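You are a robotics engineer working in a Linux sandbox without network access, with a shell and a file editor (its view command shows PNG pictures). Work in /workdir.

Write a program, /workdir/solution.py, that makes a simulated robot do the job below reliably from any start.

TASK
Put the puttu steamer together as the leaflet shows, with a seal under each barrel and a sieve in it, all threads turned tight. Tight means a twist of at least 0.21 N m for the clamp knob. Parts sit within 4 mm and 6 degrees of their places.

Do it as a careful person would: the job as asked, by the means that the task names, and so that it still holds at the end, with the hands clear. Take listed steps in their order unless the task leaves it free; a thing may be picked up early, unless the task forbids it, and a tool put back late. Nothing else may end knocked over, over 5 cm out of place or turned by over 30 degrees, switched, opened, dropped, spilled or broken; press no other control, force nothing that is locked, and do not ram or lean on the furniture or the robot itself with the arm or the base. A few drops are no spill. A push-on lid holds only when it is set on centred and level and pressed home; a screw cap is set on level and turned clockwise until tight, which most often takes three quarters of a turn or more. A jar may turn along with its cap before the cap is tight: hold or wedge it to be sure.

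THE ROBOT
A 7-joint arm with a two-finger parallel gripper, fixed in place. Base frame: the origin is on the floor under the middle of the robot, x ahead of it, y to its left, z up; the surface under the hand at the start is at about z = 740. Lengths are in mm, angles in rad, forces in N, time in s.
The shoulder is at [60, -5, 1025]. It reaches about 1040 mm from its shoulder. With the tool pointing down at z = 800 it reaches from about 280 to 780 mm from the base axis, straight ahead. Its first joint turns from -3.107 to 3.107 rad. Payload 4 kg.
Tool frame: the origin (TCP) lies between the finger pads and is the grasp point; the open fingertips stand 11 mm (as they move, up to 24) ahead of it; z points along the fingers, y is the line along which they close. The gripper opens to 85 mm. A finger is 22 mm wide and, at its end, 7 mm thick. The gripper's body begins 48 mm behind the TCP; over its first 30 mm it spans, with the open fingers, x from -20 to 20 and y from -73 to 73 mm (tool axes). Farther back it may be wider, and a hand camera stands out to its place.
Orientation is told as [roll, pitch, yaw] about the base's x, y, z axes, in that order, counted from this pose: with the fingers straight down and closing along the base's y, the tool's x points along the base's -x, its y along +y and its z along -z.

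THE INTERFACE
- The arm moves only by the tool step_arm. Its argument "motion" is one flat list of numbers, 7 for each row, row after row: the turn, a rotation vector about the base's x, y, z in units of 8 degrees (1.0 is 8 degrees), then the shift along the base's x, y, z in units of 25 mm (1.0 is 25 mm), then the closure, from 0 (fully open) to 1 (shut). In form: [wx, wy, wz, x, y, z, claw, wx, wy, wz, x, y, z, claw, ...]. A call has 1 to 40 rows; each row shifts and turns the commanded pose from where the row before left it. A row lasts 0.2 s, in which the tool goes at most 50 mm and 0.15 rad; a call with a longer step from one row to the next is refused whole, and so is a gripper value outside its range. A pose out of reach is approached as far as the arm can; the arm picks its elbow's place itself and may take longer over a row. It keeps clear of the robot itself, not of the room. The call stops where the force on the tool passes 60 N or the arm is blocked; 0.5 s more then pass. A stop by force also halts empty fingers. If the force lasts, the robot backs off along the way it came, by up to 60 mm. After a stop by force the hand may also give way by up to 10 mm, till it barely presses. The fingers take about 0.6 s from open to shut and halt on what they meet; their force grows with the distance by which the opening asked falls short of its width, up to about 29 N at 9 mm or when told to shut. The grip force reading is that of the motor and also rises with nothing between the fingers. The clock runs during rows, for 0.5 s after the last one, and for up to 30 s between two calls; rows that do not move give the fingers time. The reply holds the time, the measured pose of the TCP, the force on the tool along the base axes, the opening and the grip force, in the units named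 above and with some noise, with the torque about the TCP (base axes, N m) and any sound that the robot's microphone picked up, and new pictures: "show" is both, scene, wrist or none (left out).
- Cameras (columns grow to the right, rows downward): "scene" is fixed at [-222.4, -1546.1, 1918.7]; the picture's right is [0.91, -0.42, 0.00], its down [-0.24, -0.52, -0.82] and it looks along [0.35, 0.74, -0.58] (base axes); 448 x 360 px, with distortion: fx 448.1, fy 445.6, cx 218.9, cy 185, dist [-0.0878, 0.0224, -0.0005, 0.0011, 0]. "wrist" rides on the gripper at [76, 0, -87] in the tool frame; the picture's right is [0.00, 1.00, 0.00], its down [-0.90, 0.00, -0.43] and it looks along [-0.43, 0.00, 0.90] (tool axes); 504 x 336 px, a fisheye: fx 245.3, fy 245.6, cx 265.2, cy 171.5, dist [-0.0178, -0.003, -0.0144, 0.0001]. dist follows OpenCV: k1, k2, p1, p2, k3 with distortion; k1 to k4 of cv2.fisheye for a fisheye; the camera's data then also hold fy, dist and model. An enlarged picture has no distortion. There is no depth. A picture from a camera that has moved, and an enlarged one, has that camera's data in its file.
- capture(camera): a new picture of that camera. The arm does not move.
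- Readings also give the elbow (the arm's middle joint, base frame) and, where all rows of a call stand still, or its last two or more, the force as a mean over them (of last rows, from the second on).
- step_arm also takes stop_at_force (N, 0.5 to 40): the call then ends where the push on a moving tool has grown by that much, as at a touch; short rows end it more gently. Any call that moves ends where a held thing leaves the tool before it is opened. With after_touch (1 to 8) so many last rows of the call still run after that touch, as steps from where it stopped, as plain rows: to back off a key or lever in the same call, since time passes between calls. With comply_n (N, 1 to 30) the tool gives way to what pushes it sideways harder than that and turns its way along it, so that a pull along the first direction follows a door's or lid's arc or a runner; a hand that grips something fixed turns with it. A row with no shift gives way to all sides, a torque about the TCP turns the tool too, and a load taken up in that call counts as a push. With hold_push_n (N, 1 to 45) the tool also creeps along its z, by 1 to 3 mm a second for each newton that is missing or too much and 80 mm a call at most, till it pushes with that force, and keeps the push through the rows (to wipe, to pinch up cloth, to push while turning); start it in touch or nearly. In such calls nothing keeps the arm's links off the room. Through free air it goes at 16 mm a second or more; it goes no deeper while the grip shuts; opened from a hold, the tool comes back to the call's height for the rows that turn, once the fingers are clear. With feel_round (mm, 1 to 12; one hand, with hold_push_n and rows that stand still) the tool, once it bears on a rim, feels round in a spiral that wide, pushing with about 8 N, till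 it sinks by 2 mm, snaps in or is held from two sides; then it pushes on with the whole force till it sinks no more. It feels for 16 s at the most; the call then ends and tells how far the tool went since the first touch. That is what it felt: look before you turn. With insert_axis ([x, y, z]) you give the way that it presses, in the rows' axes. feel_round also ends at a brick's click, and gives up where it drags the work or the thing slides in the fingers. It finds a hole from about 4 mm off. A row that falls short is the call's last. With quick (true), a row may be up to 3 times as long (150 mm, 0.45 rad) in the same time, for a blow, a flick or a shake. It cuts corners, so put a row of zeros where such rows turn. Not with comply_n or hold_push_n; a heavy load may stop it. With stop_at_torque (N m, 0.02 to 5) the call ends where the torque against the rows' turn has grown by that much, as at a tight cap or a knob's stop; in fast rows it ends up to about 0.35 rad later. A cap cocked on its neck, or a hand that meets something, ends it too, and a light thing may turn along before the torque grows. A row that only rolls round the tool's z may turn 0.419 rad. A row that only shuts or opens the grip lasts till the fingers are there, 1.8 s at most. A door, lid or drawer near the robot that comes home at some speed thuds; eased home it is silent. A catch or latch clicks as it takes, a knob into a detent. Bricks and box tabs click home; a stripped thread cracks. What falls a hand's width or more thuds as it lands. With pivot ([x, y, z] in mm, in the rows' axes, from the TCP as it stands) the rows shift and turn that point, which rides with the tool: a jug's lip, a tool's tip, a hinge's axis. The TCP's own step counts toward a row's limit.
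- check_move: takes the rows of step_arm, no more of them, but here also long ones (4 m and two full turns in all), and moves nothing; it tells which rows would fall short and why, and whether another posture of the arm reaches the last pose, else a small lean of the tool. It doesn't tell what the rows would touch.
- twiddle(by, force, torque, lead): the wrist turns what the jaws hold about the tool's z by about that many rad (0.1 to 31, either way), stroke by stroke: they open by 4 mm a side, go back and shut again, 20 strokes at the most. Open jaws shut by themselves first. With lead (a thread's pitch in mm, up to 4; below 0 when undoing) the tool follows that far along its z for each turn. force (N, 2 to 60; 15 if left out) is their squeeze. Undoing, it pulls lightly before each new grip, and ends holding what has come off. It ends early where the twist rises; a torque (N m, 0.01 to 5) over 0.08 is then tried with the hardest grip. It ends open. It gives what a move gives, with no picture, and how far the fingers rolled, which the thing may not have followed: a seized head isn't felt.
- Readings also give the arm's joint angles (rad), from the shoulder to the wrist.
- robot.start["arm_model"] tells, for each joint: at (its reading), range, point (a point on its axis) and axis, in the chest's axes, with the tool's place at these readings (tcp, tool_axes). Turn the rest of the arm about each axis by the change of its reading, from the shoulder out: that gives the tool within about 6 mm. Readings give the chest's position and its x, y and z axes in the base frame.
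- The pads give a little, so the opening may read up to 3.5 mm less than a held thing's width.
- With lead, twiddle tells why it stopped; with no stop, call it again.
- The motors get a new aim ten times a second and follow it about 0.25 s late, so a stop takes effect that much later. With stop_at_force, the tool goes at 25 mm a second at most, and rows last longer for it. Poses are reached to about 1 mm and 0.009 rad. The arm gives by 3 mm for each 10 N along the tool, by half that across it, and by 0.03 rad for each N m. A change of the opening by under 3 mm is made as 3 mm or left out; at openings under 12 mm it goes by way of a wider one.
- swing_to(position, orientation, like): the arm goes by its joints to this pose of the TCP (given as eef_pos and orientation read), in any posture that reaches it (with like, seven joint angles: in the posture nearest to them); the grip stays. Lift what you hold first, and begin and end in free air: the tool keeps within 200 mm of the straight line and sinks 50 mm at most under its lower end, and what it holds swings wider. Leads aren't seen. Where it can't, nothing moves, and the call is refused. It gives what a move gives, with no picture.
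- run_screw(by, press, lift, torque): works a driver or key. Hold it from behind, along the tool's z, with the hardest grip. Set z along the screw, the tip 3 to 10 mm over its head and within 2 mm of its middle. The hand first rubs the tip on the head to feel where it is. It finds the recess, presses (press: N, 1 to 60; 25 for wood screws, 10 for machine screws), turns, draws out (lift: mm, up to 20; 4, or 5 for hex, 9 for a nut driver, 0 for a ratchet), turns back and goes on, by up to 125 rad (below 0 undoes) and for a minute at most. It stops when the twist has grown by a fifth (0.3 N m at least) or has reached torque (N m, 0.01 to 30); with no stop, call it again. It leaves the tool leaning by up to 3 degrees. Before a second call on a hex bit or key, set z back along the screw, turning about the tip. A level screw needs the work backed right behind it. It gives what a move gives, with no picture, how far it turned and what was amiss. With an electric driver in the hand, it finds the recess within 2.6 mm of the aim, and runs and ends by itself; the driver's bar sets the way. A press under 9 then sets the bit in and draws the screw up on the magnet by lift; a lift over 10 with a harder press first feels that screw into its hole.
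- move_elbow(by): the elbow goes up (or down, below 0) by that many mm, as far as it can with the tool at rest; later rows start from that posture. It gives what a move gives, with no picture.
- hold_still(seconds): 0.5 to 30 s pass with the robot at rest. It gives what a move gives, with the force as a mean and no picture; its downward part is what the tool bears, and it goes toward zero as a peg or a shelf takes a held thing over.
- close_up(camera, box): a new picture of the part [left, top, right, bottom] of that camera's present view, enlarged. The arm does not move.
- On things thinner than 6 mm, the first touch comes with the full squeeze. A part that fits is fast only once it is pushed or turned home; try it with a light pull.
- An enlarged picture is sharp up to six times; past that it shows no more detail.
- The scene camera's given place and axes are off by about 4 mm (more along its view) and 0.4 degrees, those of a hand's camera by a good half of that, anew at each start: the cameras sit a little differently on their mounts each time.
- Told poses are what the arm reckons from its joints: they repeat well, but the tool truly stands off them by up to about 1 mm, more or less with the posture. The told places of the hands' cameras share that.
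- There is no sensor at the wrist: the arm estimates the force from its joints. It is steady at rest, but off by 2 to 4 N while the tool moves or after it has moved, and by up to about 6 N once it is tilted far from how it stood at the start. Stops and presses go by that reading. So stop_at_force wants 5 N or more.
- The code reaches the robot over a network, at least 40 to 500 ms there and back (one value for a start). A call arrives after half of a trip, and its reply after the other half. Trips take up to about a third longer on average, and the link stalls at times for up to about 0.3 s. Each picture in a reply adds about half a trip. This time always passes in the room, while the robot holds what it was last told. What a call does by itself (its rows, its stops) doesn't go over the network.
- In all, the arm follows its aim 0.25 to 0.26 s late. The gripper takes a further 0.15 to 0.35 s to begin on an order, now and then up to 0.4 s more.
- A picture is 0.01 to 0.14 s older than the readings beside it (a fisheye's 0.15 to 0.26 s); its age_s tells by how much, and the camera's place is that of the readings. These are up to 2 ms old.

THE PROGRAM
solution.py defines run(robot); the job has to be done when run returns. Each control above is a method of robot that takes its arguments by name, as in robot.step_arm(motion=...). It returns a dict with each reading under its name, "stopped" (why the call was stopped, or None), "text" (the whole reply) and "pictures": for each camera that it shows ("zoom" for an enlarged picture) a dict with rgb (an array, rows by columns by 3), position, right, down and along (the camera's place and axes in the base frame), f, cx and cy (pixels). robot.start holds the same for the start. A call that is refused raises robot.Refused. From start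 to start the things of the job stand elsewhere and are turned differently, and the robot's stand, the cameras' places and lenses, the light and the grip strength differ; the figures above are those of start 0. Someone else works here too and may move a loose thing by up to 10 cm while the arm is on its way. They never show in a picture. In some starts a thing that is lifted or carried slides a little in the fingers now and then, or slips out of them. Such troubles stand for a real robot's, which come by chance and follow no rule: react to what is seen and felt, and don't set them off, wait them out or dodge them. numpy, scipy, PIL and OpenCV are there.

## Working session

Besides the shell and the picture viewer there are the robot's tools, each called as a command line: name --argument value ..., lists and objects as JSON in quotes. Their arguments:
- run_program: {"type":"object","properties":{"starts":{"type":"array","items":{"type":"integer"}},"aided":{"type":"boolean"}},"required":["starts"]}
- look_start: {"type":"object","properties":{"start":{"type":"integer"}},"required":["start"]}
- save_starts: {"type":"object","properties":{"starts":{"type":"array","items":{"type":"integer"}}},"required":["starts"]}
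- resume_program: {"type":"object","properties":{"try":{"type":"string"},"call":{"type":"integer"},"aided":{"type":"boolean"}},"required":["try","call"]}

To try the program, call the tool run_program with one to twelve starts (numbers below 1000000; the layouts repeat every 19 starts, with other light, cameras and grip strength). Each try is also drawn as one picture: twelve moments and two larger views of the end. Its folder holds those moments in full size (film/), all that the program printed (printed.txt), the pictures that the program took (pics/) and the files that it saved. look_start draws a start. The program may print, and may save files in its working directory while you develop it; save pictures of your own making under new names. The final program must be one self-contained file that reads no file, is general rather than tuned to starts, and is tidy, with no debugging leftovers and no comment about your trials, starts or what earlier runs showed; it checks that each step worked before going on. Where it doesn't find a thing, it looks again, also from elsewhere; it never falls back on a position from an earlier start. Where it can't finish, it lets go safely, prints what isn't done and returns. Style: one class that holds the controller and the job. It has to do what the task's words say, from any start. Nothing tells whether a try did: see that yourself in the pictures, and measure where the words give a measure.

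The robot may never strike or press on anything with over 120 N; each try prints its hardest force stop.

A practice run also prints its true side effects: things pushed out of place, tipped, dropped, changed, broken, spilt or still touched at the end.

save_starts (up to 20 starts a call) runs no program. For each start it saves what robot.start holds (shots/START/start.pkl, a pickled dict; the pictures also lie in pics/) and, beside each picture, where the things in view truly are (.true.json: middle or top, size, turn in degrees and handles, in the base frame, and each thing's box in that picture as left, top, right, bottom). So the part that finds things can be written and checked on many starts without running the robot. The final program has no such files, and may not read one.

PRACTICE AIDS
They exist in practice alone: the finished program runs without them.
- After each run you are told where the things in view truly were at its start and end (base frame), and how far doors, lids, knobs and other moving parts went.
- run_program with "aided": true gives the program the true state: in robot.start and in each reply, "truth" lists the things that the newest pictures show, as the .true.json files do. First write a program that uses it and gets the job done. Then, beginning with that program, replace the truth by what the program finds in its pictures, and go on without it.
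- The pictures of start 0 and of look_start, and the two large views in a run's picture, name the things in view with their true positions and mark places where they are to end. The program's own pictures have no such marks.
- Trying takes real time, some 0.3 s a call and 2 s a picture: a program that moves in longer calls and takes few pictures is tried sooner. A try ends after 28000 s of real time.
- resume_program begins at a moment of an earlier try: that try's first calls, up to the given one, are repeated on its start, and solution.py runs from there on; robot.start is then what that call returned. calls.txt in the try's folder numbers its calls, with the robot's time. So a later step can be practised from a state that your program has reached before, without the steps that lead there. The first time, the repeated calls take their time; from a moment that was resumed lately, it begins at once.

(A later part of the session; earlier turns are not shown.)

View /workdir/v/a.png

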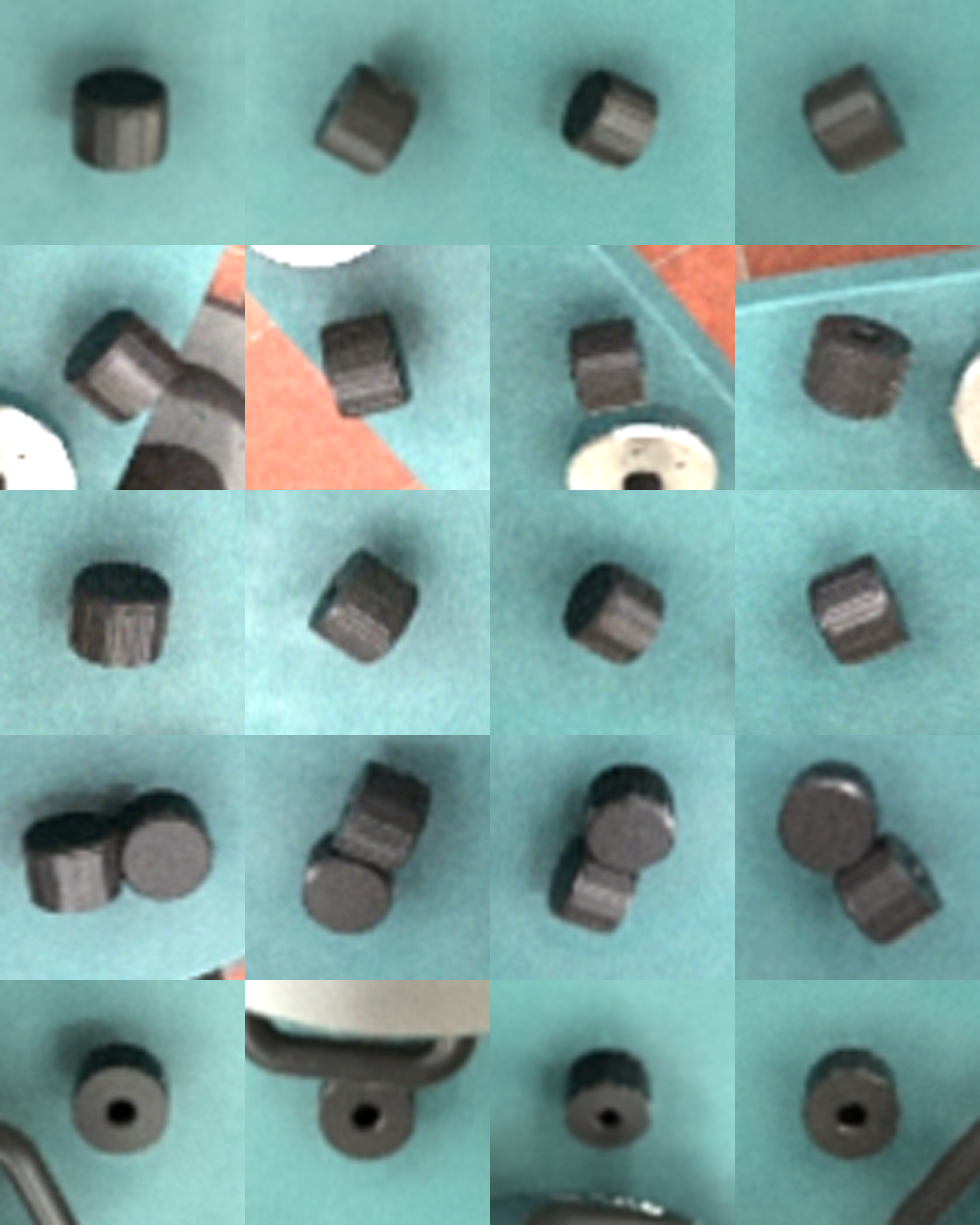

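```bash
cd /workdir; wc -l src/*.py; ls runs | tail -20; sed -n 1,330p src/main.py
```

```text
   118 src/dev.py
    12 src/exp1.py
    62 src/exp2.py
    29 src/exp3.py
  1337 src/main.py
   943 src/main_v1.py
  1050 src/main_v2.py
  1160 src/main_v3.py
  1288 src/main_v4.py
  5999 total
030_start5
031_start13
032_start9
033_start6
034_start0
034_start1
034_start11
034_start2
034_start3
034_start4
034_start7
034_start8
035_start0
035_start1
035_start11
035_start2
035_start3
035_start4
035_start7
035_start8
"""Puts the puttu steamer together in the order of its leaflet.

Lengths are in mm, angles in rad. A part's pose is [x, y, z, tilt x, tilt y, turn] of the middle of its foot.
"""
import itertools
from types import SimpleNamespace as Record

import cv2
import numpy as np
from scipy.optimize import least_squares
from scipy.spatial.transform import Rotation

TABLE = 740.0
CRUISE = TABLE + 150.0          # the empty hand travels above the tallest part
CARRY = TABLE + 55.0            # a load travels above the flat parts, and higher where it has to
THIRDS = np.arange(3) * 2 * np.pi / 3
CELL = 2.5                      # the pitch of the grid on which the table is charted

# The arm and its hand.
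SHOULDER = np.array([60.0, 0.0, 1025.0])
UPPER_ARM, FOREARM, HAND = 420.8, 314.3, 309.5
DOWN = np.diag([-1.0, 1.0, -1.0])
CAMERA_PLACE = np.array([76.0, 0.0, -87.0])
CAMERA_AXES = np.array([[0.0, 1.0, 0.0], [-0.9028, 0.0, -0.4302], [-0.4302, 0.0, 0.9028]]).T
OPEN = 85.0
SWIVELS = (0.7, 5.6)            # the tool's yaw, counted from its azimuth, that the last joint allows

# The steamer; heights count from the table.
STUD_CIRCLE, STUD_TOP = 112.7, 103.0
NOZZLE_CIRCLE, NOZZLE_TOP = 53.35, 114.0
LIP_TOP, DECK_TOP, BARREL_TOP = 79.5, 88.0, 231.5
THREAD_START, PITCH = 95.9, 1.25
TWIST_ASKED = 0.21
ROUNDS = 8                      # how often a step is tried

# What a pixel can look like.
MAT, WARM, RED, DARK, METAL, SOLID, BLACK = range(7)
ALL, NEAR, FAR = 0, 1, -1
TOP, UNDERSIDE = 1, -1

# Per part: its size; where the fingers take it (wall: so far off its axis, hold: so high over its foot); the
# height of its foot where it first meets the steamer (entry), where the lowering ends (touch) and in place (seat);
# looks: rings (shade, inner radius, outer radius, height, shift to the camera) by which it is found from afar;
# edges: circles (radius, height, side on which the camera sees it) by which it is measured from nearby;
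# body: its pieces (radius, bottom, top); marks: pieces (shade, radius, bottom, top, end from which they show) by
# which it is known in any pose, if their likeness reaches match; rests: the tilts at which it can lie on the table;
# girths: where it can be taken when it has tipped over (height on its axis, width there).
PARTS = {
    'boiler': Record(
        count=1, radius=101, height=80,
        looks=[(SOLID, 86, 96, 77, 0), (SOLID, 0, 80, 77, 0), (MAT, 106, 112, 77, 0)],
        edges=[(85.4, 74.5, ALL), (100.4, 79.0, FAR)]),
    'deck': Record(
        count=1, radius=98, height=30, wall=0, hold=6, width=8, opening=25, entry=103, touch=84, seat=84,
        looks=[(METAL, 82, 94, 4, 0), (SOLID, 0, 80, 4, 0), (MAT, 103, 110, 4, 0)],
        edges=[(97.5, 4.0, FAR)],
        body=[(97.5, 0, 4)], rests=[0], girths=[(16, 8)], match=0.25,
        marks=[(METAL, 97.5, 4, 4, TOP)]),
    'gasket': Record(
        count=1, radius=95, height=9, wall=90.4, hold=3, width=9, opening=30, entry=80, touch=76.5, seat=74.5,
        looks=[(DARK, 88, 92, 4, 0), (MAT, 74, 80, 4, 0), (MAT, 100, 106, 4, 0)],
        edges=[(86.0, 9.0, NEAR), (85.8, 0.5, FAR), (95.1, 9.0, FAR), (94.8, 0.0, NEAR)],
        body=[(95, 0, 9)], rests=[0], girths=[(6, 9)], match=0.2,
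        marks=[(DARK, 95, 0, 9, ALL)]),
    'seal': Record(
        count=3, radius=28.6, height=9, wall=24.9, hold=3, width=8, opening=19, entry=114, touch=111, seat=88,
        looks=[(WARM, 23, 28, 4, 0), (MAT, 0, 15, 4, 0), (MAT, 34, 39, 4, 0)],
        edges=[(22.6, 7.6, ALL), (22.6, 0.8, FAR), (28.6, 8.6, FAR), (28.6, 0.0, NEAR)],
        body=[(28.6, 0, 9)], rests=[0], girths=[(6, 8)], match=0.25,
        marks=[(WARM, 28.6, 0, 9, ALL)]),
    'lid': Record(
        count=3, radius=29.5, height=31, wall=0, hold=17, width=16, opening=34, entry=231.5, touch=219.7, seat=219.7,
        looks=[(METAL, 14, 26, 15, 0), (DARK, 0, 5, 26, 0), (MAT, 35, 39, 15, 0)],
        edges=[(27.7, 15.0, ALL), (29.5, 13.2, FAR), (5.9, 31.0, ALL), (8.0, 29.0, FAR), (8.0, 15.0, NEAR)],
        body=[(29.5, 0, 15), (8, 15, 31)], rests=[0, 2.51, 3.14], girths=[(8, 59)], match=0.5,
        marks=[(SOLID, 29.5, 0, 0, UNDERSIDE), (SOLID, 29, 15, 15, TOP), (DARK, 8, 15, 31, TOP)]),
    'sieve': Record(
        count=3, radius=21.5, height=104, wall=0, hold=91, width=13, opening=32, entry=231.5, touch=133, seat=118.5,
        looks=[(METAL, 5, 18, 4, 0), (MAT, 26, 31, 4, 0), (METAL, 0, 3, 98, 0)],
        edges=[(21.5, 3.0, ALL), (4.4, 104.0, ALL)],
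        body=[(21.5, 0, 3), (2.5, 3, 90), (6.5, 90, 104)], rests=[0, 1.73], girths=[(97, 13), (70, 5), (35, 5)], match=0.8,
        marks=[(METAL, 21.5, 0, 3, ALL), (METAL, 2.5, 8, 48, ALL), (METAL, 2.5, 48, 88, ALL), (METAL, 6.5, 90, 104, ALL)]),
    'weight': Record(
        count=1, radius=11, height=32, wall=0, hold=14, width=22, opening=40, entry=114, touch=96, seat=96,
        looks=[(RED, 0, 6, 26, 0), (MAT, 17, 22, 26, 0)],
        edges=[(7.9, 32.0, ALL), (10.9, 29.0, FAR), (10.9, 18.5, NEAR)],
        body=[(11, 0, 32)], rests=[0, 1.57, 3.14], girths=[(16, 22)], match=0.5,
        marks=[(SOLID, 11, 0, 32, ALL), (RED, 11, 18, 32, ALL)]),
    'knob': Record(
        count=3, radius=15, height=22, wall=0, hold=4, width=30, opening=48, entry=103, touch=95.9, seat=88,
        looks=[(SOLID, 0, 11, 15, 0), (MAT, 22, 27, 15, 0)],
        edges=[(13.4, 21.5, ALL), (15.1, 0.0, NEAR), (14.9, 19.5, FAR)],
        body=[(15, 0, 22)], rests=[0, 1.57, 3.14], girths=[(12, 30)], match=0.28,
        marks=[(DARK, 15, 0, 22, ALL), (BLACK, 4, 0, 0, UNDERSIDE)]),
    'barrel': Record(
        count=3, radius=27, height=135, wall=0, hold=107, width=51, opening=70, entry=114, touch=96.6, seat=96.6,
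        looks=[(WARM, 0, 4, 80, 27), (MAT, 0, 4, 15, 27), (METAL, 22, 26, 135, 0), (DARK, 0, 18, 135, 0)],
        edges=[(22.5, 134.6, ALL), (25.4, 134.8, FAR)],
        body=[(26, 0, 135)], rests=[0, 1.57, 3.14], girths=[(118, 51), (85, 53), (35, 51)], match=0.45,
        marks=[(SOLID, 24, 0, 135, ALL), (WARM, 26.5, 65, 105, ALL)]),
}
ORDER = ('gasket', 'deck', 'knob', 'weight', 'seal', 'barrel', 'sieve', 'lid')


class SteamerJob:
    """Finds the parts with the hand's camera, fits them one by one and checks each. Troubles are RuntimeErrors."""

    def __init__(self, robot):
        self.robot = robot
        self.lens = robot.start['pictures']['wrist']
        self.mount = np.zeros(6)        # correction of the camera's told place (mm) and axes (mrad)
        self.opening = OPEN
        self.read(robot.start)
        self.aim = (self.position, self.rotation)
        self.facing = None              # azimuth of the table's middle
        self.mat_hue = None
        self.steamer = None
        self.leaflet = None
        self.inside = None              # over the grid: how far it is to the table's edge
        self.pictures = []              # of the latest survey
        self.loose = []
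        self.load = None
        self.offered = False            # whether the part in work has been down at its seat
        self.fitted = dict.fromkeys(ORDER, 0)
        self.tight = False

    # ---------------------------------------------------------------- geometry

    @staticmethod
    def heading(angle):
        angle = np.asarray(angle, float)
        return np.stack([np.cos(angle), np.sin(angle), 0 * angle], -1)

    @staticmethod
    def up(height):
        return np.array([0.0, 0.0, height])

    @staticmethod
    def turn(vector):
        return Rotation.from_rotvec(vector).as_matrix()

    @staticmethod
    def azimuth(point):
        return np.arctan2(point[1] - SHOULDER[1], point[0] - SHOULDER[0])

    @staticmethod
    def radius(point):
        return np.hypot(point[0] - SHOULDER[0], point[1] - SHOULDER[1])

    @staticmethod
    def apart(one, other):
        return np.hypot(one[0] - other[0], one[1] - other[1])

    @staticmethod
    def within_third(angle):
        """The smallest turn that does the same to a thing with three like sides."""
        return (angle + np.pi / 3) % (2 * np.pi / 3) - np.pi / 3

    @staticmethod
    def fingertip(opening):
        """How far the fingertips stand ahead of the TCP."""
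        return np.interp(opening, [0, 15, 30, 45, 60, 85], [24.0, 24.4, 23.5, 21.6, 18.8, 11.0])

    def orient(self, yaw, lean=0.0, side=0.0):
        """The tool's axes; lean is about the closing line and raises the camera."""
        return self.turn([0, 0, yaw]) @ self.turn([side, lean, 0]) @ DOWN

    def axes(self, pose):
        return self.turn([pose[3], pose[4], 0]) @ self.turn([0, 0, pose[5]])

    @staticmethod
    def pose_of(foot, axes):
        hinge = np.cross([0, 0, 1.0], axes[:, 2])
        size = max(np.linalg.norm(hinge), 1e-12)
        tilt = hinge / size * np.arctan2(size, axes[2, 2])
        level = Rotation.from_rotvec(-tilt).as_matrix() @ axes
        return np.array([*foot, *tilt[:2], np.arctan2(level[1, 0], level[0, 0])])

    def to_polar(self, position, rotation):
        """A tool pose as azimuth, radius, height, yaw from the azimuth, lean and side."""
        *tilt, yaw = self.pose_of(position, rotation @ DOWN)[3:]
        side, lean, _ = self.turn([0, 0, -yaw]) @ [*tilt, 0]
        azimuth = self.azimuth(position)
        return np.array([azimuth, self.radius(position), position[2], (yaw - azimuth) % (2 * np.pi), lean, side])

    def from_polar(self, polar):
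        azimuth, radius, height, swivel, lean, side = polar
        position = SHOULDER * [1, 1, 0] + radius * self.heading(azimuth) + self.up(height)
        return position, self.orient(azimuth + swivel, lean, side)

    def reachable(self, position, rotation):
        """Whether the arm, elbow up, gets there with its joints well inside their ranges."""
        wrist = position - HAND * rotation[:, 2] - SHOULDER
        span = np.linalg.norm(wrist)
        if not 243 < span < 720:
            return False
        rise = np.arcsin(wrist[2] / span) + np.arccos((UPPER_ARM**2 + span**2 - FOREARM**2) / (2 * UPPER_ARM * span))
        elbow = UPPER_ARM * (np.cos(rise) * self.heading(np.arctan2(wrist[1], wrist[0])) + self.up(np.sin(rise)))
        forearm = rotation.T @ (wrist - elbow) / FOREARM
        bend = np.arccos(min(forearm[2], 1.0))
        return bend < 0.3 or bend < 1.92 and abs(np.arctan2(forearm[1], forearm[0])) < 2.4

    # ---------------------------------------------------------------- what is in the way

    def hand_points(self, opening):
        """Points on the fingers, their links, the wrist and the camera, in the tool's frame."""
        tip, half = self.fingertip(opening), opening / 2
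        knuckle = 64 + 9 * opening / OPEN
        profile = [(11, half, tip), (11, half + 7, tip), (11, half + 9, tip - 18), (11, half + 14, tip - 36),
                   (14, half + 28, tip - 48), (16, (half + 28 + knuckle) / 2, (tip - 98) / 2), (20, knuckle, -50),
                   (20, knuckle, -78), (20, 0, -48), (20, 25, -48)]
        points = [[i * x, j * y, z] for x, y, z in profile for i in (-1, 0, 1) for j in (-1, 1)]
        points += [[45 * np.cos(a), 45 * np.sin(a), -z] for a in np.arange(12) * np.pi / 6
                   for z in (78, 110, 150, 200, 255, 310)]
        points += list(itertools.product((55, 76, 99), (-22, 0, 22), (-70, -115)))
        return np.array(points, float)

    def skin(self, kind):
        """Points on a part's surface, in its own frame."""
        ring = self.heading(np.arange(24) * np.pi / 12)
        points = [radius * ring + self.up(height) for radius, bottom, top in PARTS[kind].body
                  for height in np.linspace(bottom, top, 2 + int((top - bottom) / 25))]
        return np.vstack(points + ([radius * ring for radius in (30, 65, STUD_CIRCLE + 13)] if kind == 'deck' else []))

    def columns(self, things):
        """Upright cylinders (x, y, radius, top) that enclose these parts."""
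        found = []
        for thing in things:
            part, (x, y, z), angle = PARTS[thing.kind], thing.pose[:3], thing.pose[5]
            if np.hypot(*thing.pose[3:5]) > 0.1:
                found += [(*point[:2], 6, point[2] + 2) for point in self.skin(thing.kind)[::2] @ self.axes(thing.pose).T + [x, y, z]]
            elif thing.kind == 'deck':
                found += [(x, y, part.radius, z + 4), (x, y, 4, z + part.height)]
                found += [(x + u, y + v, 13, z + 4) for u, v, _ in STUD_CIRCLE * self.heading(angle + THIRDS)]
                found += [(x + u, y + v, 22, z + part.height) for u, v, _ in NOZZLE_CIRCLE * self.heading(angle + np.pi / 3 + THIRDS)]
            else:
                found.append((x, y, part.radius, z + part.height))
        return np.reshape(found, (-1, 4))

    def installed(self, kinds=ORDER):
        return [Record(kind=kind, pose=self.seat(kind, index)) for kind in kinds for index in range(self.fitted[kind])]

    def obstacles(self, but=None):
        """The robot's column and all that is on the table, as upright cylinders."""
        found = [(*SHOULDER[:2], 75, TABLE + 360)]
        if self.steamer is not None:
            middle, angle = self.steamer[:3], self.steamer[5]
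            found.append((*middle[:2], PARTS['boiler'].radius, TABLE + LIP_TOP))
            found += [(*stud[:2], 13, TABLE + STUD_TOP) for stud in middle + STUD_CIRCLE * self.heading(angle + THIRDS)]
            bearings = angle + np.add.outer([-np.pi / 2, np.pi / 2], [-0.24, 0, 0.24]).ravel()
            found += [(*handle[:2], 18, TABLE + 70) for handle in middle + 120 * self.heading(bearings)]
        return np.vstack([found, self.columns([thing for thing in self.loose if thing is not but] + self.installed())])

    def gaps(self, points, obstacles):
        """The least distance of these points from each obstacle and from the leaflet."""
        beside = np.linalg.norm(points[:, None, :2] - obstacles[:, :2], axis=2) - obstacles[:, 2]
        above = points[:, 2:] - obstacles[:, 3]
        outside = np.hypot(beside.clip(0), above.clip(0))
        gaps = np.where(outside > 0, outside, np.maximum(beside, above)).min(0)
        if self.leaflet is None:
            return gaps
        depth, across, height = ((points - self.leaflet[:3]) @ self.axes(self.leaflet)).T
        faces = [0.45 * height - 0.89 * depth, abs(across) - 213, height - 270, depth - 280]
        return np.append(gaps, np.max(faces, 0).min())

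    def bulk(self, opening, load):
        """Points on the hand and its load, in the tool's frame."""
        points = self.hand_points(opening)
        return np.vstack([points, self.skin(load.kind) @ load.axes.T + load.foot]) if load else points

    def lifted(self, position, rotation, floor=None):
        """The lowest position, from this one up, at which hand and load are clear of everything."""
        points = self.bulk(self.load.width if self.load else self.opening, self.load) @ rotation.T + position
        obstacles = self.obstacles()[1:]
        rise = max(0.0, (floor or (CARRY if self.load else CRUISE)) - points[:, 2].min())
        while len(obstacles) and self.gaps(points + self.up(rise), obstacles).min() < 16:
            rise += 8
        return position + self.up(rise)

    def crowding(self, position, rotation, opening, obstacles):
        gaps = self.gaps(self.hand_points(opening) @ rotation.T + position, obstacles)
        return np.sum((22 - gaps).clip(0) ** 2) / 20 + 10 * np.sum((4 - gaps).clip(0))

    # ---------------------------------------------------------------- motion

    def read(self, reply):
        self.reply = reply
        self.position = np.array(reply['eef_pos'], float)
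        self.rotation = Rotation.from_euler('xyz', reply['orientation']).as_matrix() @ DOWN
        return reply

    def command(self, control, **arguments):
        try:
            return self.read(getattr(self.robot, control)(**arguments))
        except self.robot.Refused as refusal:
            self.aim = (self.position, self.rotation)
            raise RuntimeError(f'{control} was refused: {refusal}') from refusal

    def here(self):
        """The commanded pose in polar form, its yaw on the branch that the last joint is on."""
        polar = self.to_polar(*self.aim)
        polar[3] += 2 * np.pi * np.round((self.reply['joint angles'][6] + np.pi - polar[3]) / (2 * np.pi))
        return polar

    @staticmethod
    def subdivide(corners, step, turn):
        way = []
        for start, goal in zip(corners, corners[1:]):
            change = goal - start
            length = np.linalg.norm([change[0] * max(start[1], goal[1]), change[1], change[2]])
            angle = np.linalg.norm([change[0] + change[3], change[4], change[5]])
            count = int(np.ceil(max(length / step, angle / turn) - 1e-6))
            way += [start + change * (i + 1) / count for i in range(count)]
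        return way

    def follow(self, way, **guard):
        """Moves through polar poses, a row each. Says whether a guard ended it; any other stop is a trouble."""
        poses = [self.from_polar(polar) for polar in way]
        for first in range(0, len(poses), 40):
            rows = []
            for position, rotation in poses[first:first + 40]:
                rows += [*Rotation.from_matrix(rotation @ self.aim[1].T).as_rotvec() / np.radians(8),
                         *(position - self.aim[0]) / 25, 1 - self.opening / OPEN]
                self.aim = (position, rotation)
            stopped = self.command('step_arm', motion=[float(value) for value in rows], **guard)['stopped']
            short = np.linalg.norm(self.position - self.aim[0]) > 12 and 'out of reach' in self.reply['text']
            self.track(bool(stopped), bool(guard))
            if self.load and not self.holding():
                raise RuntimeError(f'the {self.load.kind} left the fingers')
            if short or stopped and not guard:
```

```bash
cd /workdir; sed -n 330,700p src/main.py
```

```text
            if short or stopped and not guard:
                raise RuntimeError(stopped or 'the arm fell short')
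            if stopped:
                return True
        return False

    def track(self, stopped, guarded):
        """Keeps the reckoned aim in step with where the arm is."""
        position, rotation = self.aim
        shift = self.position - position
        twist = Rotation.from_matrix(self.rotation @ rotation.T).as_rotvec()
        share = 0.0 if guarded else 0.2
        shift[:2] *= 1 if np.linalg.norm(shift[:2]) > 1.5 else share
        shift[2] *= 1 if stopped or abs(shift[2]) > 1.5 else share
        twist *= 1 if np.linalg.norm(twist) > 0.015 else share
        self.aim = (position + shift, self.turn(twist) @ rotation)

    def move(self, position, rotation=None, step=30.0, **guard):
        start = self.here()
        goal = self.to_polar(position, self.aim[1] if rotation is None else rotation)
        goal[3] += 2 * np.pi * np.round((start[3] - goal[3]) / (2 * np.pi))
        return self.follow(self.subdivide([start, goal], step, 0.14) + [goal] * (1 if guard else 2), **guard)

    def lower(self, height, force, step=2.0):
        """Goes straight down; says whether it touched something on the way."""
        return self.move(np.append(self.aim[0][:2], height), step=step, stop_at_force=force)

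    def rise(self, by):
        self.move(self.aim[0] + self.up(by))

    def withdraw(self):
        self.move(self.lifted(*self.aim))

    def raise_elbow(self):
        """The elbow swivels out of the upright as the hand turns; brings it back in free air, in small swings."""
        for allowed in (0.6, 0.25, 0.25, 0.25, 0.25):
            joints = np.array(self.reply['joint angles'])
            drift = np.array([joints[0] - self.azimuth(self.position - HAND * self.rotation[:, 2]), 0, joints[2], 0, 0, 0, 0])
            if abs(drift).max() < allowed:
                break
            self.withdraw()
            like = self.reply['joint angles'] - drift * min(1.0, 0.5 / abs(drift).max())
            self.command('swing_to', position=self.reply['eef_pos'], orientation=self.reply['orientation'], like=like.tolist())
            self.aim = (self.position, self.rotation)

    def travel(self, position, rotation, opening=None):
        """Goes straight up, across above everything, swinging on a circle short of the leaflet, and straight down.
        The fingers change to a new opening only once they are clear."""
        if opening not in (None, self.opening):
            self.withdraw()
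            self.opening = opening
        self.raise_elbow()
        start, goal = self.here(), self.to_polar(position, rotation)
        corners, step = [start, goal], 30 if self.load else 40
        if abs(goal[0] - start[0]) > 0.2 or abs(goal[3:] - start[3:]).max() > 0.3:
            inner = [np.minimum(polar, [np.inf, 540, np.inf, np.inf, 0.5, np.inf]) for polar in corners]
            corners = [start, *inner, goal]
        way = [start.copy(), *self.subdivide(corners, step, 0.14)]
        needed = [self.lifted(*self.from_polar(polar * [1, 1, 0, 1, 1, 1]))[2] for polar in way]
        for index, polar in enumerate(way):
            polar[2] = max(min(max(needed[:index + 3]), max(needed[max(index - 2, 0):])), 0 if self.load else polar[2])
            while polar[2] > needed[index] + 8 and not self.reachable(*self.from_polar(polar)):
                polar[2] -= 8
        way[0][2], way[-1][2] = max(way[0][2], start[2]), max(way[-1][2], goal[2])
        legs = [start, way[0]], way, [way[-1], goal]
        self.follow([polar for leg in legs for polar in self.subdivide(leg, 1.2 * step, 0.145) + [leg[-1]]] + [goal])

    def set_fingers(self, opening):
        self.opening = opening
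        return self.command('step_arm', motion=[0.0] * 6 + [1 - opening / OPEN])['grip_width']

    def holding(self):
        return abs(self.reply['grip_width'] - self.load.width) < min(4.5, 0.6 * self.load.width)

    def release(self, opening):
        self.load = None
        self.set_fingers(opening)

    # ---------------------------------------------------------------- the camera

    def camera(self, picture):
        left, _, right = np.linalg.svd(np.array([picture['right'], picture['down'], picture['along']]).T)
        axes = left @ right
        return picture['position'] + axes @ self.mount[:3], axes @ self.turn(self.mount[3:] / 1000)

    def project(self, picture, points):
        origin, axes = self.camera(picture)
        rays = (points - origin) @ axes
        if picture.get('model') != 'fisheye':
            return rays[..., :2] / rays[..., 2:] * picture['f'] + [picture['cx'], picture['cy']]
        off_axis = np.maximum(np.hypot(rays[..., :1], rays[..., 1:2]), 1e-9)
        angle = np.minimum(np.arctan2(off_axis, rays[..., 2:]), 1.4)
        bent = angle * np.polyval([*picture['dist'][::-1], 1], angle**2)
        return rays[..., :2] / off_axis * bent * [picture['f'], picture['fy']] + [picture['cx'], picture['cy']]

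    @staticmethod
    def sample(image, pixels):
        grid = pixels.reshape(-1, pixels.shape[-2], 2).astype(np.float32)
        return cv2.remap(image, grid, None, cv2.INTER_LINEAR).reshape(pixels.shape[:-1] + image.shape[2:])

    def snap(self):
        return self.robot.capture(camera='wrist')['pictures']['wrist']

    def zoom(self, points):
        """An enlarged picture that holds these points, or the whole picture if they fill much of it."""
        right, down, along = (self.rotation @ CAMERA_AXES).T
        view = dict(self.lens, position=self.position + self.rotation @ CAMERA_PLACE, right=right, down=down, along=along)
        pixels = self.project(view, points)
        middle, half = (pixels.max(0) + pixels.min(0)) / 2, max(np.ptp(pixels, axis=0).max() / 2, 36)
        size = self.lens['rgb'].shape[1::-1]
        box = np.clip([middle - half, middle + half], 0, size)
        if half > 135 or np.ptp(box, axis=0).min() < 20:
            return self.snap()
        return self.robot.close_up(camera='wrist', box=[float(value) for value in box.ravel()])['pictures']['zoom']

    def view_pose(self, target, distance, swivel=np.pi, lean=0.0, floor=TABLE + 50):
        """A clear, reachable pose from which the camera looks at the target; it slants outward if it has to."""
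        azimuth = self.azimuth(target)
        for slant in (0, 0.1, -0.1, 0.2, -0.2, 0.3, 0.45, 0.6):
            rotation = self.turn(slant * self.heading(azimuth - np.pi / 2)) @ self.orient(azimuth + swivel, lean)
            for extra in (0, 30, 60, 100, 150):
                position = target - rotation @ (CAMERA_PLACE + (distance + extra) * CAMERA_AXES[:, 2])
                clear = self.lifted(position, rotation, floor)[2] == position[2]
                if clear and self.reachable(position, rotation):
                    return position, rotation
        return None

    def look_at(self, target, distance, lean=0.35):
        """Takes the camera above the target, with the fingers out of its view."""
        view = self.view_pose(target, distance, lean=lean)
        if view is None:
            raise RuntimeError('no view from above is free')
        self.travel(*view, OPEN)

    # ---------------------------------------------------------------- finding things from afar

    @staticmethod
    def hue(rgb):
        return np.log((rgb[..., 0] + 5.0) / (rgb[..., 1] + 5.0))

    def shades(self, picture):
        """How much each pixel looks like each shade; the last layer marks pixels that the open hand leaves free."""
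        def ramp(values, none, full):
            return np.clip((values - none) / (full - none), 0, 1)

        rgb = cv2.GaussianBlur(picture['rgb'].astype(np.float32), (0, 0), 0.6)
        rows, columns = np.indices(rgb.shape[:2])
        u, v = abs(columns - picture['cx']) / picture['f'], (rows - picture['cy']) / picture['fy']
        fingers = np.interp(u, [0.27, 0.28, 0.46, 0.6, 0.8, 1], [0.4, 0.12, 0.12, 0.3, 0.3, 0.5])
        free = (np.hypot(u, v) < 1) & (v < fingers)
        hue, light = self.hue(rgb), rgb[..., 1]
        mat, warm = ramp(hue / self.mat_hue, 0.3, 0.7), ramp(hue, 0.15, 0.35)
        weight = (mat * free).astype(np.float32)
        mat_light = (cv2.GaussianBlur(weight * light, (0, 0), 20) + 1) / (cv2.GaussianBlur(weight, (0, 0), 20) + 0.01)
        grey = (1 - mat) * (1 - warm)
        layers = [mat, warm, ramp(hue, 0.5, 0.8), grey * ramp(light / mat_light, 0.85, 0.65),
                  grey * ramp(light / mat_light, 0.5, 0.7), 1 - mat, ramp(light / mat_light, 0.28, 0.12), free]
        return [layer.astype(np.float32) for layer in layers]

    def chart(self, views, grid, shade, height, shift=0):
        """A shade over a level grid, as a mean over the views; near views count more."""
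        total, weights = 0.0, 0.03
        coarse = cv2.resize(grid, None, fx=0.125, fy=0.125, interpolation=cv2.INTER_AREA) + self.up(height)
        for picture, shades in views:
            sight = picture['position'] - coarse
            toward = sight * [1, 1, 0] / (np.linalg.norm(sight[..., :2], axis=2, keepdims=True) + 1e-6)
            pixels = cv2.resize(self.project(picture, coarse + shift * toward), grid.shape[1::-1])
            weight = (450 / np.linalg.norm(sight, axis=2)) ** 4
            if shift:
                weight = weight * np.clip(np.linalg.norm(sight[..., :2], axis=2) / 100 - 0.7, 0, 1)
            weight = cv2.resize(weight, grid.shape[1::-1]) * self.sample(shades[-1], pixels)
            total, weights = total + weight * self.sample(shades[shade], pixels), weights + weight
        return (total / weights).astype(np.float32)

    def grid(self, pitch=CELL):
        steps = (np.arange(int(2000 / pitch) // 8 * 8) + 0.5) * pitch - 1000
        x, y = np.meshgrid(SHOULDER[0] + steps, SHOULDER[1] + steps)
        return np.dstack([x, y, np.full_like(x, TABLE)])

    def best_match(self, chart, grid, poses, pattern):
        """The pose (x, y, turn) at which groups of points (shade, height, points) agree best with the charts."""
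        score = 1.0
        for shade, height, points in pattern:
            spots = poses[:, :1] + 1j * poses[:, 1:2] + np.exp(1j * poses[:, 2:]) * np.ravel(points)
            cells = (np.dstack([spots.real, spots.imag]) - grid[0, 0, :2]) / (grid[0, 1, 0] - grid[0, 0, 0])
            cells = np.clip(np.round(cells).astype(int), 0, len(grid) - 1)
            score = score * (0.05 + chart(shade, height)[cells[..., 1], cells[..., 0]].mean(1))
        x, y, angle = poses[np.argmax(score)]
        return np.array([x, y, TABLE, 0, 0, angle]), np.max(score)

    def detect(self, pictures):
        """Updates the table's outline, the boiler, the leaflet and the parts that stand on the table."""
        grid, views, charts = self.grid(), [(picture, self.shades(picture)) for picture in pictures], {}

        def chart(shade, height, shift=0):
            if (shade, height, shift) not in charts:
                charts[shade, height, shift] = self.chart(views, grid, shade, height, shift)
            return charts[shade, height, shift]

        def away(pose):
            return np.hypot(grid[..., 0] - pose[0], grid[..., 1] - pose[1])

        _, labels, sizes, _ = cv2.connectedComponentsWithStats((chart(MAT, 4) > 0.8).astype(np.uint8))
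        mat = labels == 1 + np.argmax(sizes[1:, cv2.CC_STAT_AREA])
        on_table = np.zeros(mat.shape, np.uint8)
        cv2.fillConvexPoly(on_table, cv2.convexHull(cv2.findNonZero(mat.astype(np.uint8))), 1)
        self.inside = CELL * cv2.distanceTransform(on_table, cv2.DIST_L2, 5)

        if self.leaflet is not None:
            depth, across, _ = np.moveaxis((grid - self.leaflet[:3]) @ self.axes(self.leaflet), 2, 0)
            self.inside[(depth > 0) & (abs(across) < 213)] = 0

        self.loose, taken = [], []
        for kind, part in PARTS.items():
            wanted = part.count - self.fitted.get(kind, 0)
            score = (self.inside > (25 if kind == 'barrel' else 5)).astype(np.float32)
            for shade, inner, outer, height, shift in part.looks if wanted else []:
                steps = np.arange(-int(outer / CELL), int(outer / CELL) + 1) * CELL
                distance = np.hypot(*np.meshgrid(steps, steps))
                ring = ((inner <= distance) & (distance <= outer)).astype(np.float32)
                score *= cv2.filter2D(chart(shade, height, shift), -1, ring / ring.sum()).clip(0)
            if kind == 'boiler' and self.steamer is not None:
                score[away(self.steamer) < 4] *= 2
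            for pose, radius in taken:
                score[away(pose) < radius + part.radius - 5] = 0
            for _ in range(wanted):
                cell = np.unravel_index(score.argmax(), score.shape)
                if score[cell] < (0.5 if kind in ('knob', 'sieve') else 0.25):
                    break
                pose = np.append(grid[cell], [0, 0, 0])
                self.loose.append(Record(kind=kind, pose=pose, stray=False))
                taken.append((pose, part.radius))
                score[away(pose) < 2 * part.radius - 5] = 0

        lugs = STUD_CIRCLE * np.exp(1j * THIRDS)[:, None] + [-6, 6, -7j, 7j]
        handles = np.array([[128j], [-128j]]) + np.arange(-24, 25, 8)
        patterns = {'boiler': [(METAL, 77, lugs), (DARK, 60, handles)], 'deck': [(METAL, 4, lugs)]}
        for thing in self.loose:
            if thing.kind in patterns:
                poses = np.array([[*thing.pose[:2], angle] for angle in np.arange(0, 2 * np.pi, 0.01)])
                thing.pose = self.best_match(chart, grid, poses, patterns[thing.kind])[0]
        if self.loose and self.loose[0].kind == 'boiler':
            pose = self.loose.pop(0).pose
            if self.fitted['deck']:
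                pose[5] = self.steamer[5]
            if not self.fitted['gasket'] or np.linalg.norm(pose[:2] - self.steamer[:2]) > 5:
                self.steamer = pose
            if not self.fitted['gasket']:
                self.find_leaflet(chart, grid)

    def missing(self):
        """The kinds of which not all parts are known."""
        return [kind for kind in ORDER if self.fitted[kind] + sum(thing.kind == kind for thing in self.loose) < PARTS[kind].count]

    def find_leaflet(self, chart, grid):
        """The leaflet stands behind the boiler: finds the middle and the direction of its lower edge."""
        azimuth = self.azimuth(self.steamer)
        edge, ends = 1j * np.linspace(-200, 200, 15), np.array([[-1j], [1j]])
        pattern = [(SOLID, 4, edge + 8), (MAT, 4, edge - 8), (SOLID, 4, 202 * ends + [8, 16]), (MAT, 4, 222 * ends + [0, 8])]
        tried = [(*(self.steamer[:3] + self.turn([0, 0, azimuth]) @ [behind, beside, 0])[:2], azimuth + angle)
                 for behind in range(110, 420, 8) for beside in range(-300, 301, 10) for angle in [0]]
        poses = (np.array(tried)[:, None] + np.outer(np.arange(-0.7, 0.71, 0.035), [0, 0, 1])).reshape(-1, 3)
        pose, score = self.best_match(chart, grid, poses, pattern)
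        if score > 0.3:
            self.leaflet = pose

    def overview(self, azimuth, radius):
        """A picture from high above of the table round this place."""
        station = max(radius, 380)
        rotation = self.orient(azimuth + np.pi, 0.44 - np.arctan2(station - radius, 480))
        camera = SHOULDER * [1, 1, 0] + station * self.heading(azimuth) + self.up(TABLE + 480)
        goal = self.to_polar(camera - rotation @ CAMERA_PLACE, rotation)
        if self.steamer is not None:
            self.travel(*self.from_polar(goal), OPEN)
        else:
            self.raise_elbow()
            start = self.here()
            raised = np.maximum(start, [-np.inf, 0, goal[2], -np.inf, -np.inf, -np.inf])
            self.follow(self.subdivide([start, raised, goal], 48, 0.145) + [goal] * 2)
        return self.snap()

    def survey(self):
        """Looks the whole table over, and again from other places while something is missing."""
        pictures = self.pictures = []
        if self.facing is None:
            self.facing, grid = self.azimuth(self.position), self.grid(25)
            for _ in range(2):
                pictures.append(self.overview(self.facing, 330))
                hues = self.hue(np.array([picture['rgb'] for picture in pictures]))
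                self.mat_hue = np.median(hues[hues < -0.2])
                mat = self.chart([(picture, self.shades(picture)) for picture in pictures], grid, MAT, 0)
                self.facing = self.azimuth(grid[mat > 0.8].mean(0))
        else:
            pictures.append(self.overview(self.facing, 330))
        for stations in ([(0.8, 300), (0.85, 630), (0.28, 650), (-0.28, 650), (-0.85, 630), (-0.8, 300)],
                         [(-1.15, 480), (-0.55, 480), (0, 250), (0, 520), (0.55, 480), (1.15, 480)]):
            pictures += [self.overview(self.facing + angle, radius) for angle, radius in stations]
            self.detect(pictures)
            if self.steamer is not None and not self.missing():
                break
        if self.steamer is None:
            raise RuntimeError('the boiler is not to be seen')

    # ---------------------------------------------------------------- finding strays

    def suspects(self):
        """Places on the table where the survey shows something that no known thing explains, the plainest first."""
        ring = self.heading(np.arange(16) * np.pi / 8)
        solids = [np.vstack([[x, y, z] + (radius + 7) * ring for z in (TABLE, top + 5)]) for x, y, radius, top in self.obstacles()]
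        if self.leaflet is not None:
            corners = [[depth, side, height] for depth, height in ((-12, 0), (130, 285), (295, 0)) for side in (-225, 225)]
            solids.append(corners @ self.axes(self.leaflet).T + self.leaflet[:3])
        grid, views = self.grid(), [(picture, self.shades(picture)) for picture in self.pictures]
        for (picture, shades), solid in itertools.product(views, solids):
            edges = np.linspace(solid[:, None], solid[None], 5).reshape(-1, 3)
            cv2.fillConvexPoly(shades[-1], cv2.convexHull(self.project(picture, edges).astype(np.int32)), 0)
        unexplained = cv2.GaussianBlur(self.chart(views, grid, SOLID, 8) * (self.inside > 12), (0, 0), 12 / CELL)
        places = []
        while unexplained.max() > 0.1 and len(places) < 5:
            places.append(grid[np.unravel_index(unexplained.argmax(), unexplained.shape)])
            unexplained[np.linalg.norm(grid - places[-1], axis=2) < 70] = 0
        return places

    def likeness(self, views, kind, middles, axes, slack):
        """How well the marks of a part with these middles and axes stand out in the views, give or take some slack.
        It may be hidden in one of them."""
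        ends = np.array([-0.6, -0.2, 0.2, 0.6] + 6 * [1] + [0.6, 0.2, -0.2, -0.6] + 6 * [-1])[:, None]
        angles = np.concatenate([np.zeros(4), np.linspace(0.25, np.pi - 0.25, 6)])
        angles = np.append(angles, angles + np.pi)[:, None]
        part, totals = PARTS[kind], np.zeros((len(views), len(middles)))
        for total, (picture, shades) in zip(totals, views):
            sight = picture['position'] - middles
            facing = np.sum(sight * axes, 1) / np.linalg.norm(sight, axis=1)
            across = np.cross(axes, sight)
            across /= np.linalg.norm(across, axis=1, keepdims=True)
            along = np.cross(axes, across) * np.sign(facing)[:, None]
            rim = np.cos(angles) * across[:, None] + np.sin(angles) * along[:, None]
            for shade, radius, bottom, top, end in part.marks:
                inner, outer = (middles[:, None] + max(radius + grow, radius / 4) * rim + axes[:, None] * (
                    (top + bottom - part.height) / 2 + max((top - bottom) / 2 + grow, 0) * ends) for grow in (-2.5, 3 + slack))
                spread = cv2.dilate(shades[shade] * shades[-1], np.ones((2 * int(slack) + 1,) * 2))
                contrast = self.sample(spread, self.project(picture, inner)) * (
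                    1 - 0.7 * self.sample(shades[shade], self.project(picture, outer)))
                total += (np.clip(0.3 + 2 * end * facing, 0, 1) if end else 1) * (contrast.mean(1) - 0.3)
        return np.sort(totals, 0)[int(len(views) > 3):].mean(0)

    def match_stray(self, views, kind, place, reach):
        """The likeliest pose of a part near this place, by trying poses at random and then round the best ones."""
        part, random = PARTS[kind], np.random.default_rng(0)
        known = self.columns([thing for thing in self.loose + self.installed() if thing.kind not in ('gasket', 'deck')])
        rests, steepest = np.array(part.rests), np.pi if len(part.rests) > 1 else np.pi / 2
        # A try is x, y, the height of the lowest point over the table, the tilt and its direction.
        tries = random.uniform([*place[:2] - reach, 0, 0, -np.pi], [*place[:2] + reach, 1.2 * reach, steepest, np.pi], (12000, 5))
        for spread in 0.82 ** np.arange(16):
            resting, on_steamer = random.random(len(tries)) < 0.4, self.apart(tries.T, self.steamer) < 100
            tries[:, 2:4] = np.clip(tries[:, 2:4], 0, [np.inf, steepest])
            tries[resting, 2] = DECK_TOP * on_steamer[resting]
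            tries[resting, 3] = rests[abs(tries[resting, 3:4] - rests).argmin(1)]
            axes = np.sin(tries[:, 3:4]) * self.heading(tries[:, 4]) + np.cos(tries[:, 3:4]) * self.up(1)
            depth = np.max([radius * np.sin(tries[:, 3]) + (part.height / 2 - height) * axes[:, 2]
                            for radius, *heights in part.body for height in heights], 0)
            middles = np.column_stack([tries[:, :2], TABLE + tries[:, 2] + depth])
            scores = self.likeness(views, kind, middles, axes, 8 * spread) + 0.04 * resting
            scores -= np.where(on_steamer, tries[:, 2] < 80 * self.fitted['deck'], tries[:, 2] > 15)
            scores -= np.any((np.linalg.norm(middles[:, None, :2] - known[:, :2], axis=2) < known[:, 2])
                             & (middles[:, 2:] < known[:, 3] + 5), 1)
            order = np.argsort(-scores)
            tries = tries[random.choice(order[:int(20 + 200 * spread)], 1500)]
            tries += random.normal(size=tries.shape) * spread * [10, 10, 10, 0.4, 0.4] * random.random((1500, 1))
            tries[:150, 3:] = np.column_stack([np.pi - tries[:150, 3], tries[:150, 4] + np.pi])
            tries[150:300, 3:] = random.uniform([0, -np.pi], [steepest, np.pi], (150, 2))
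```

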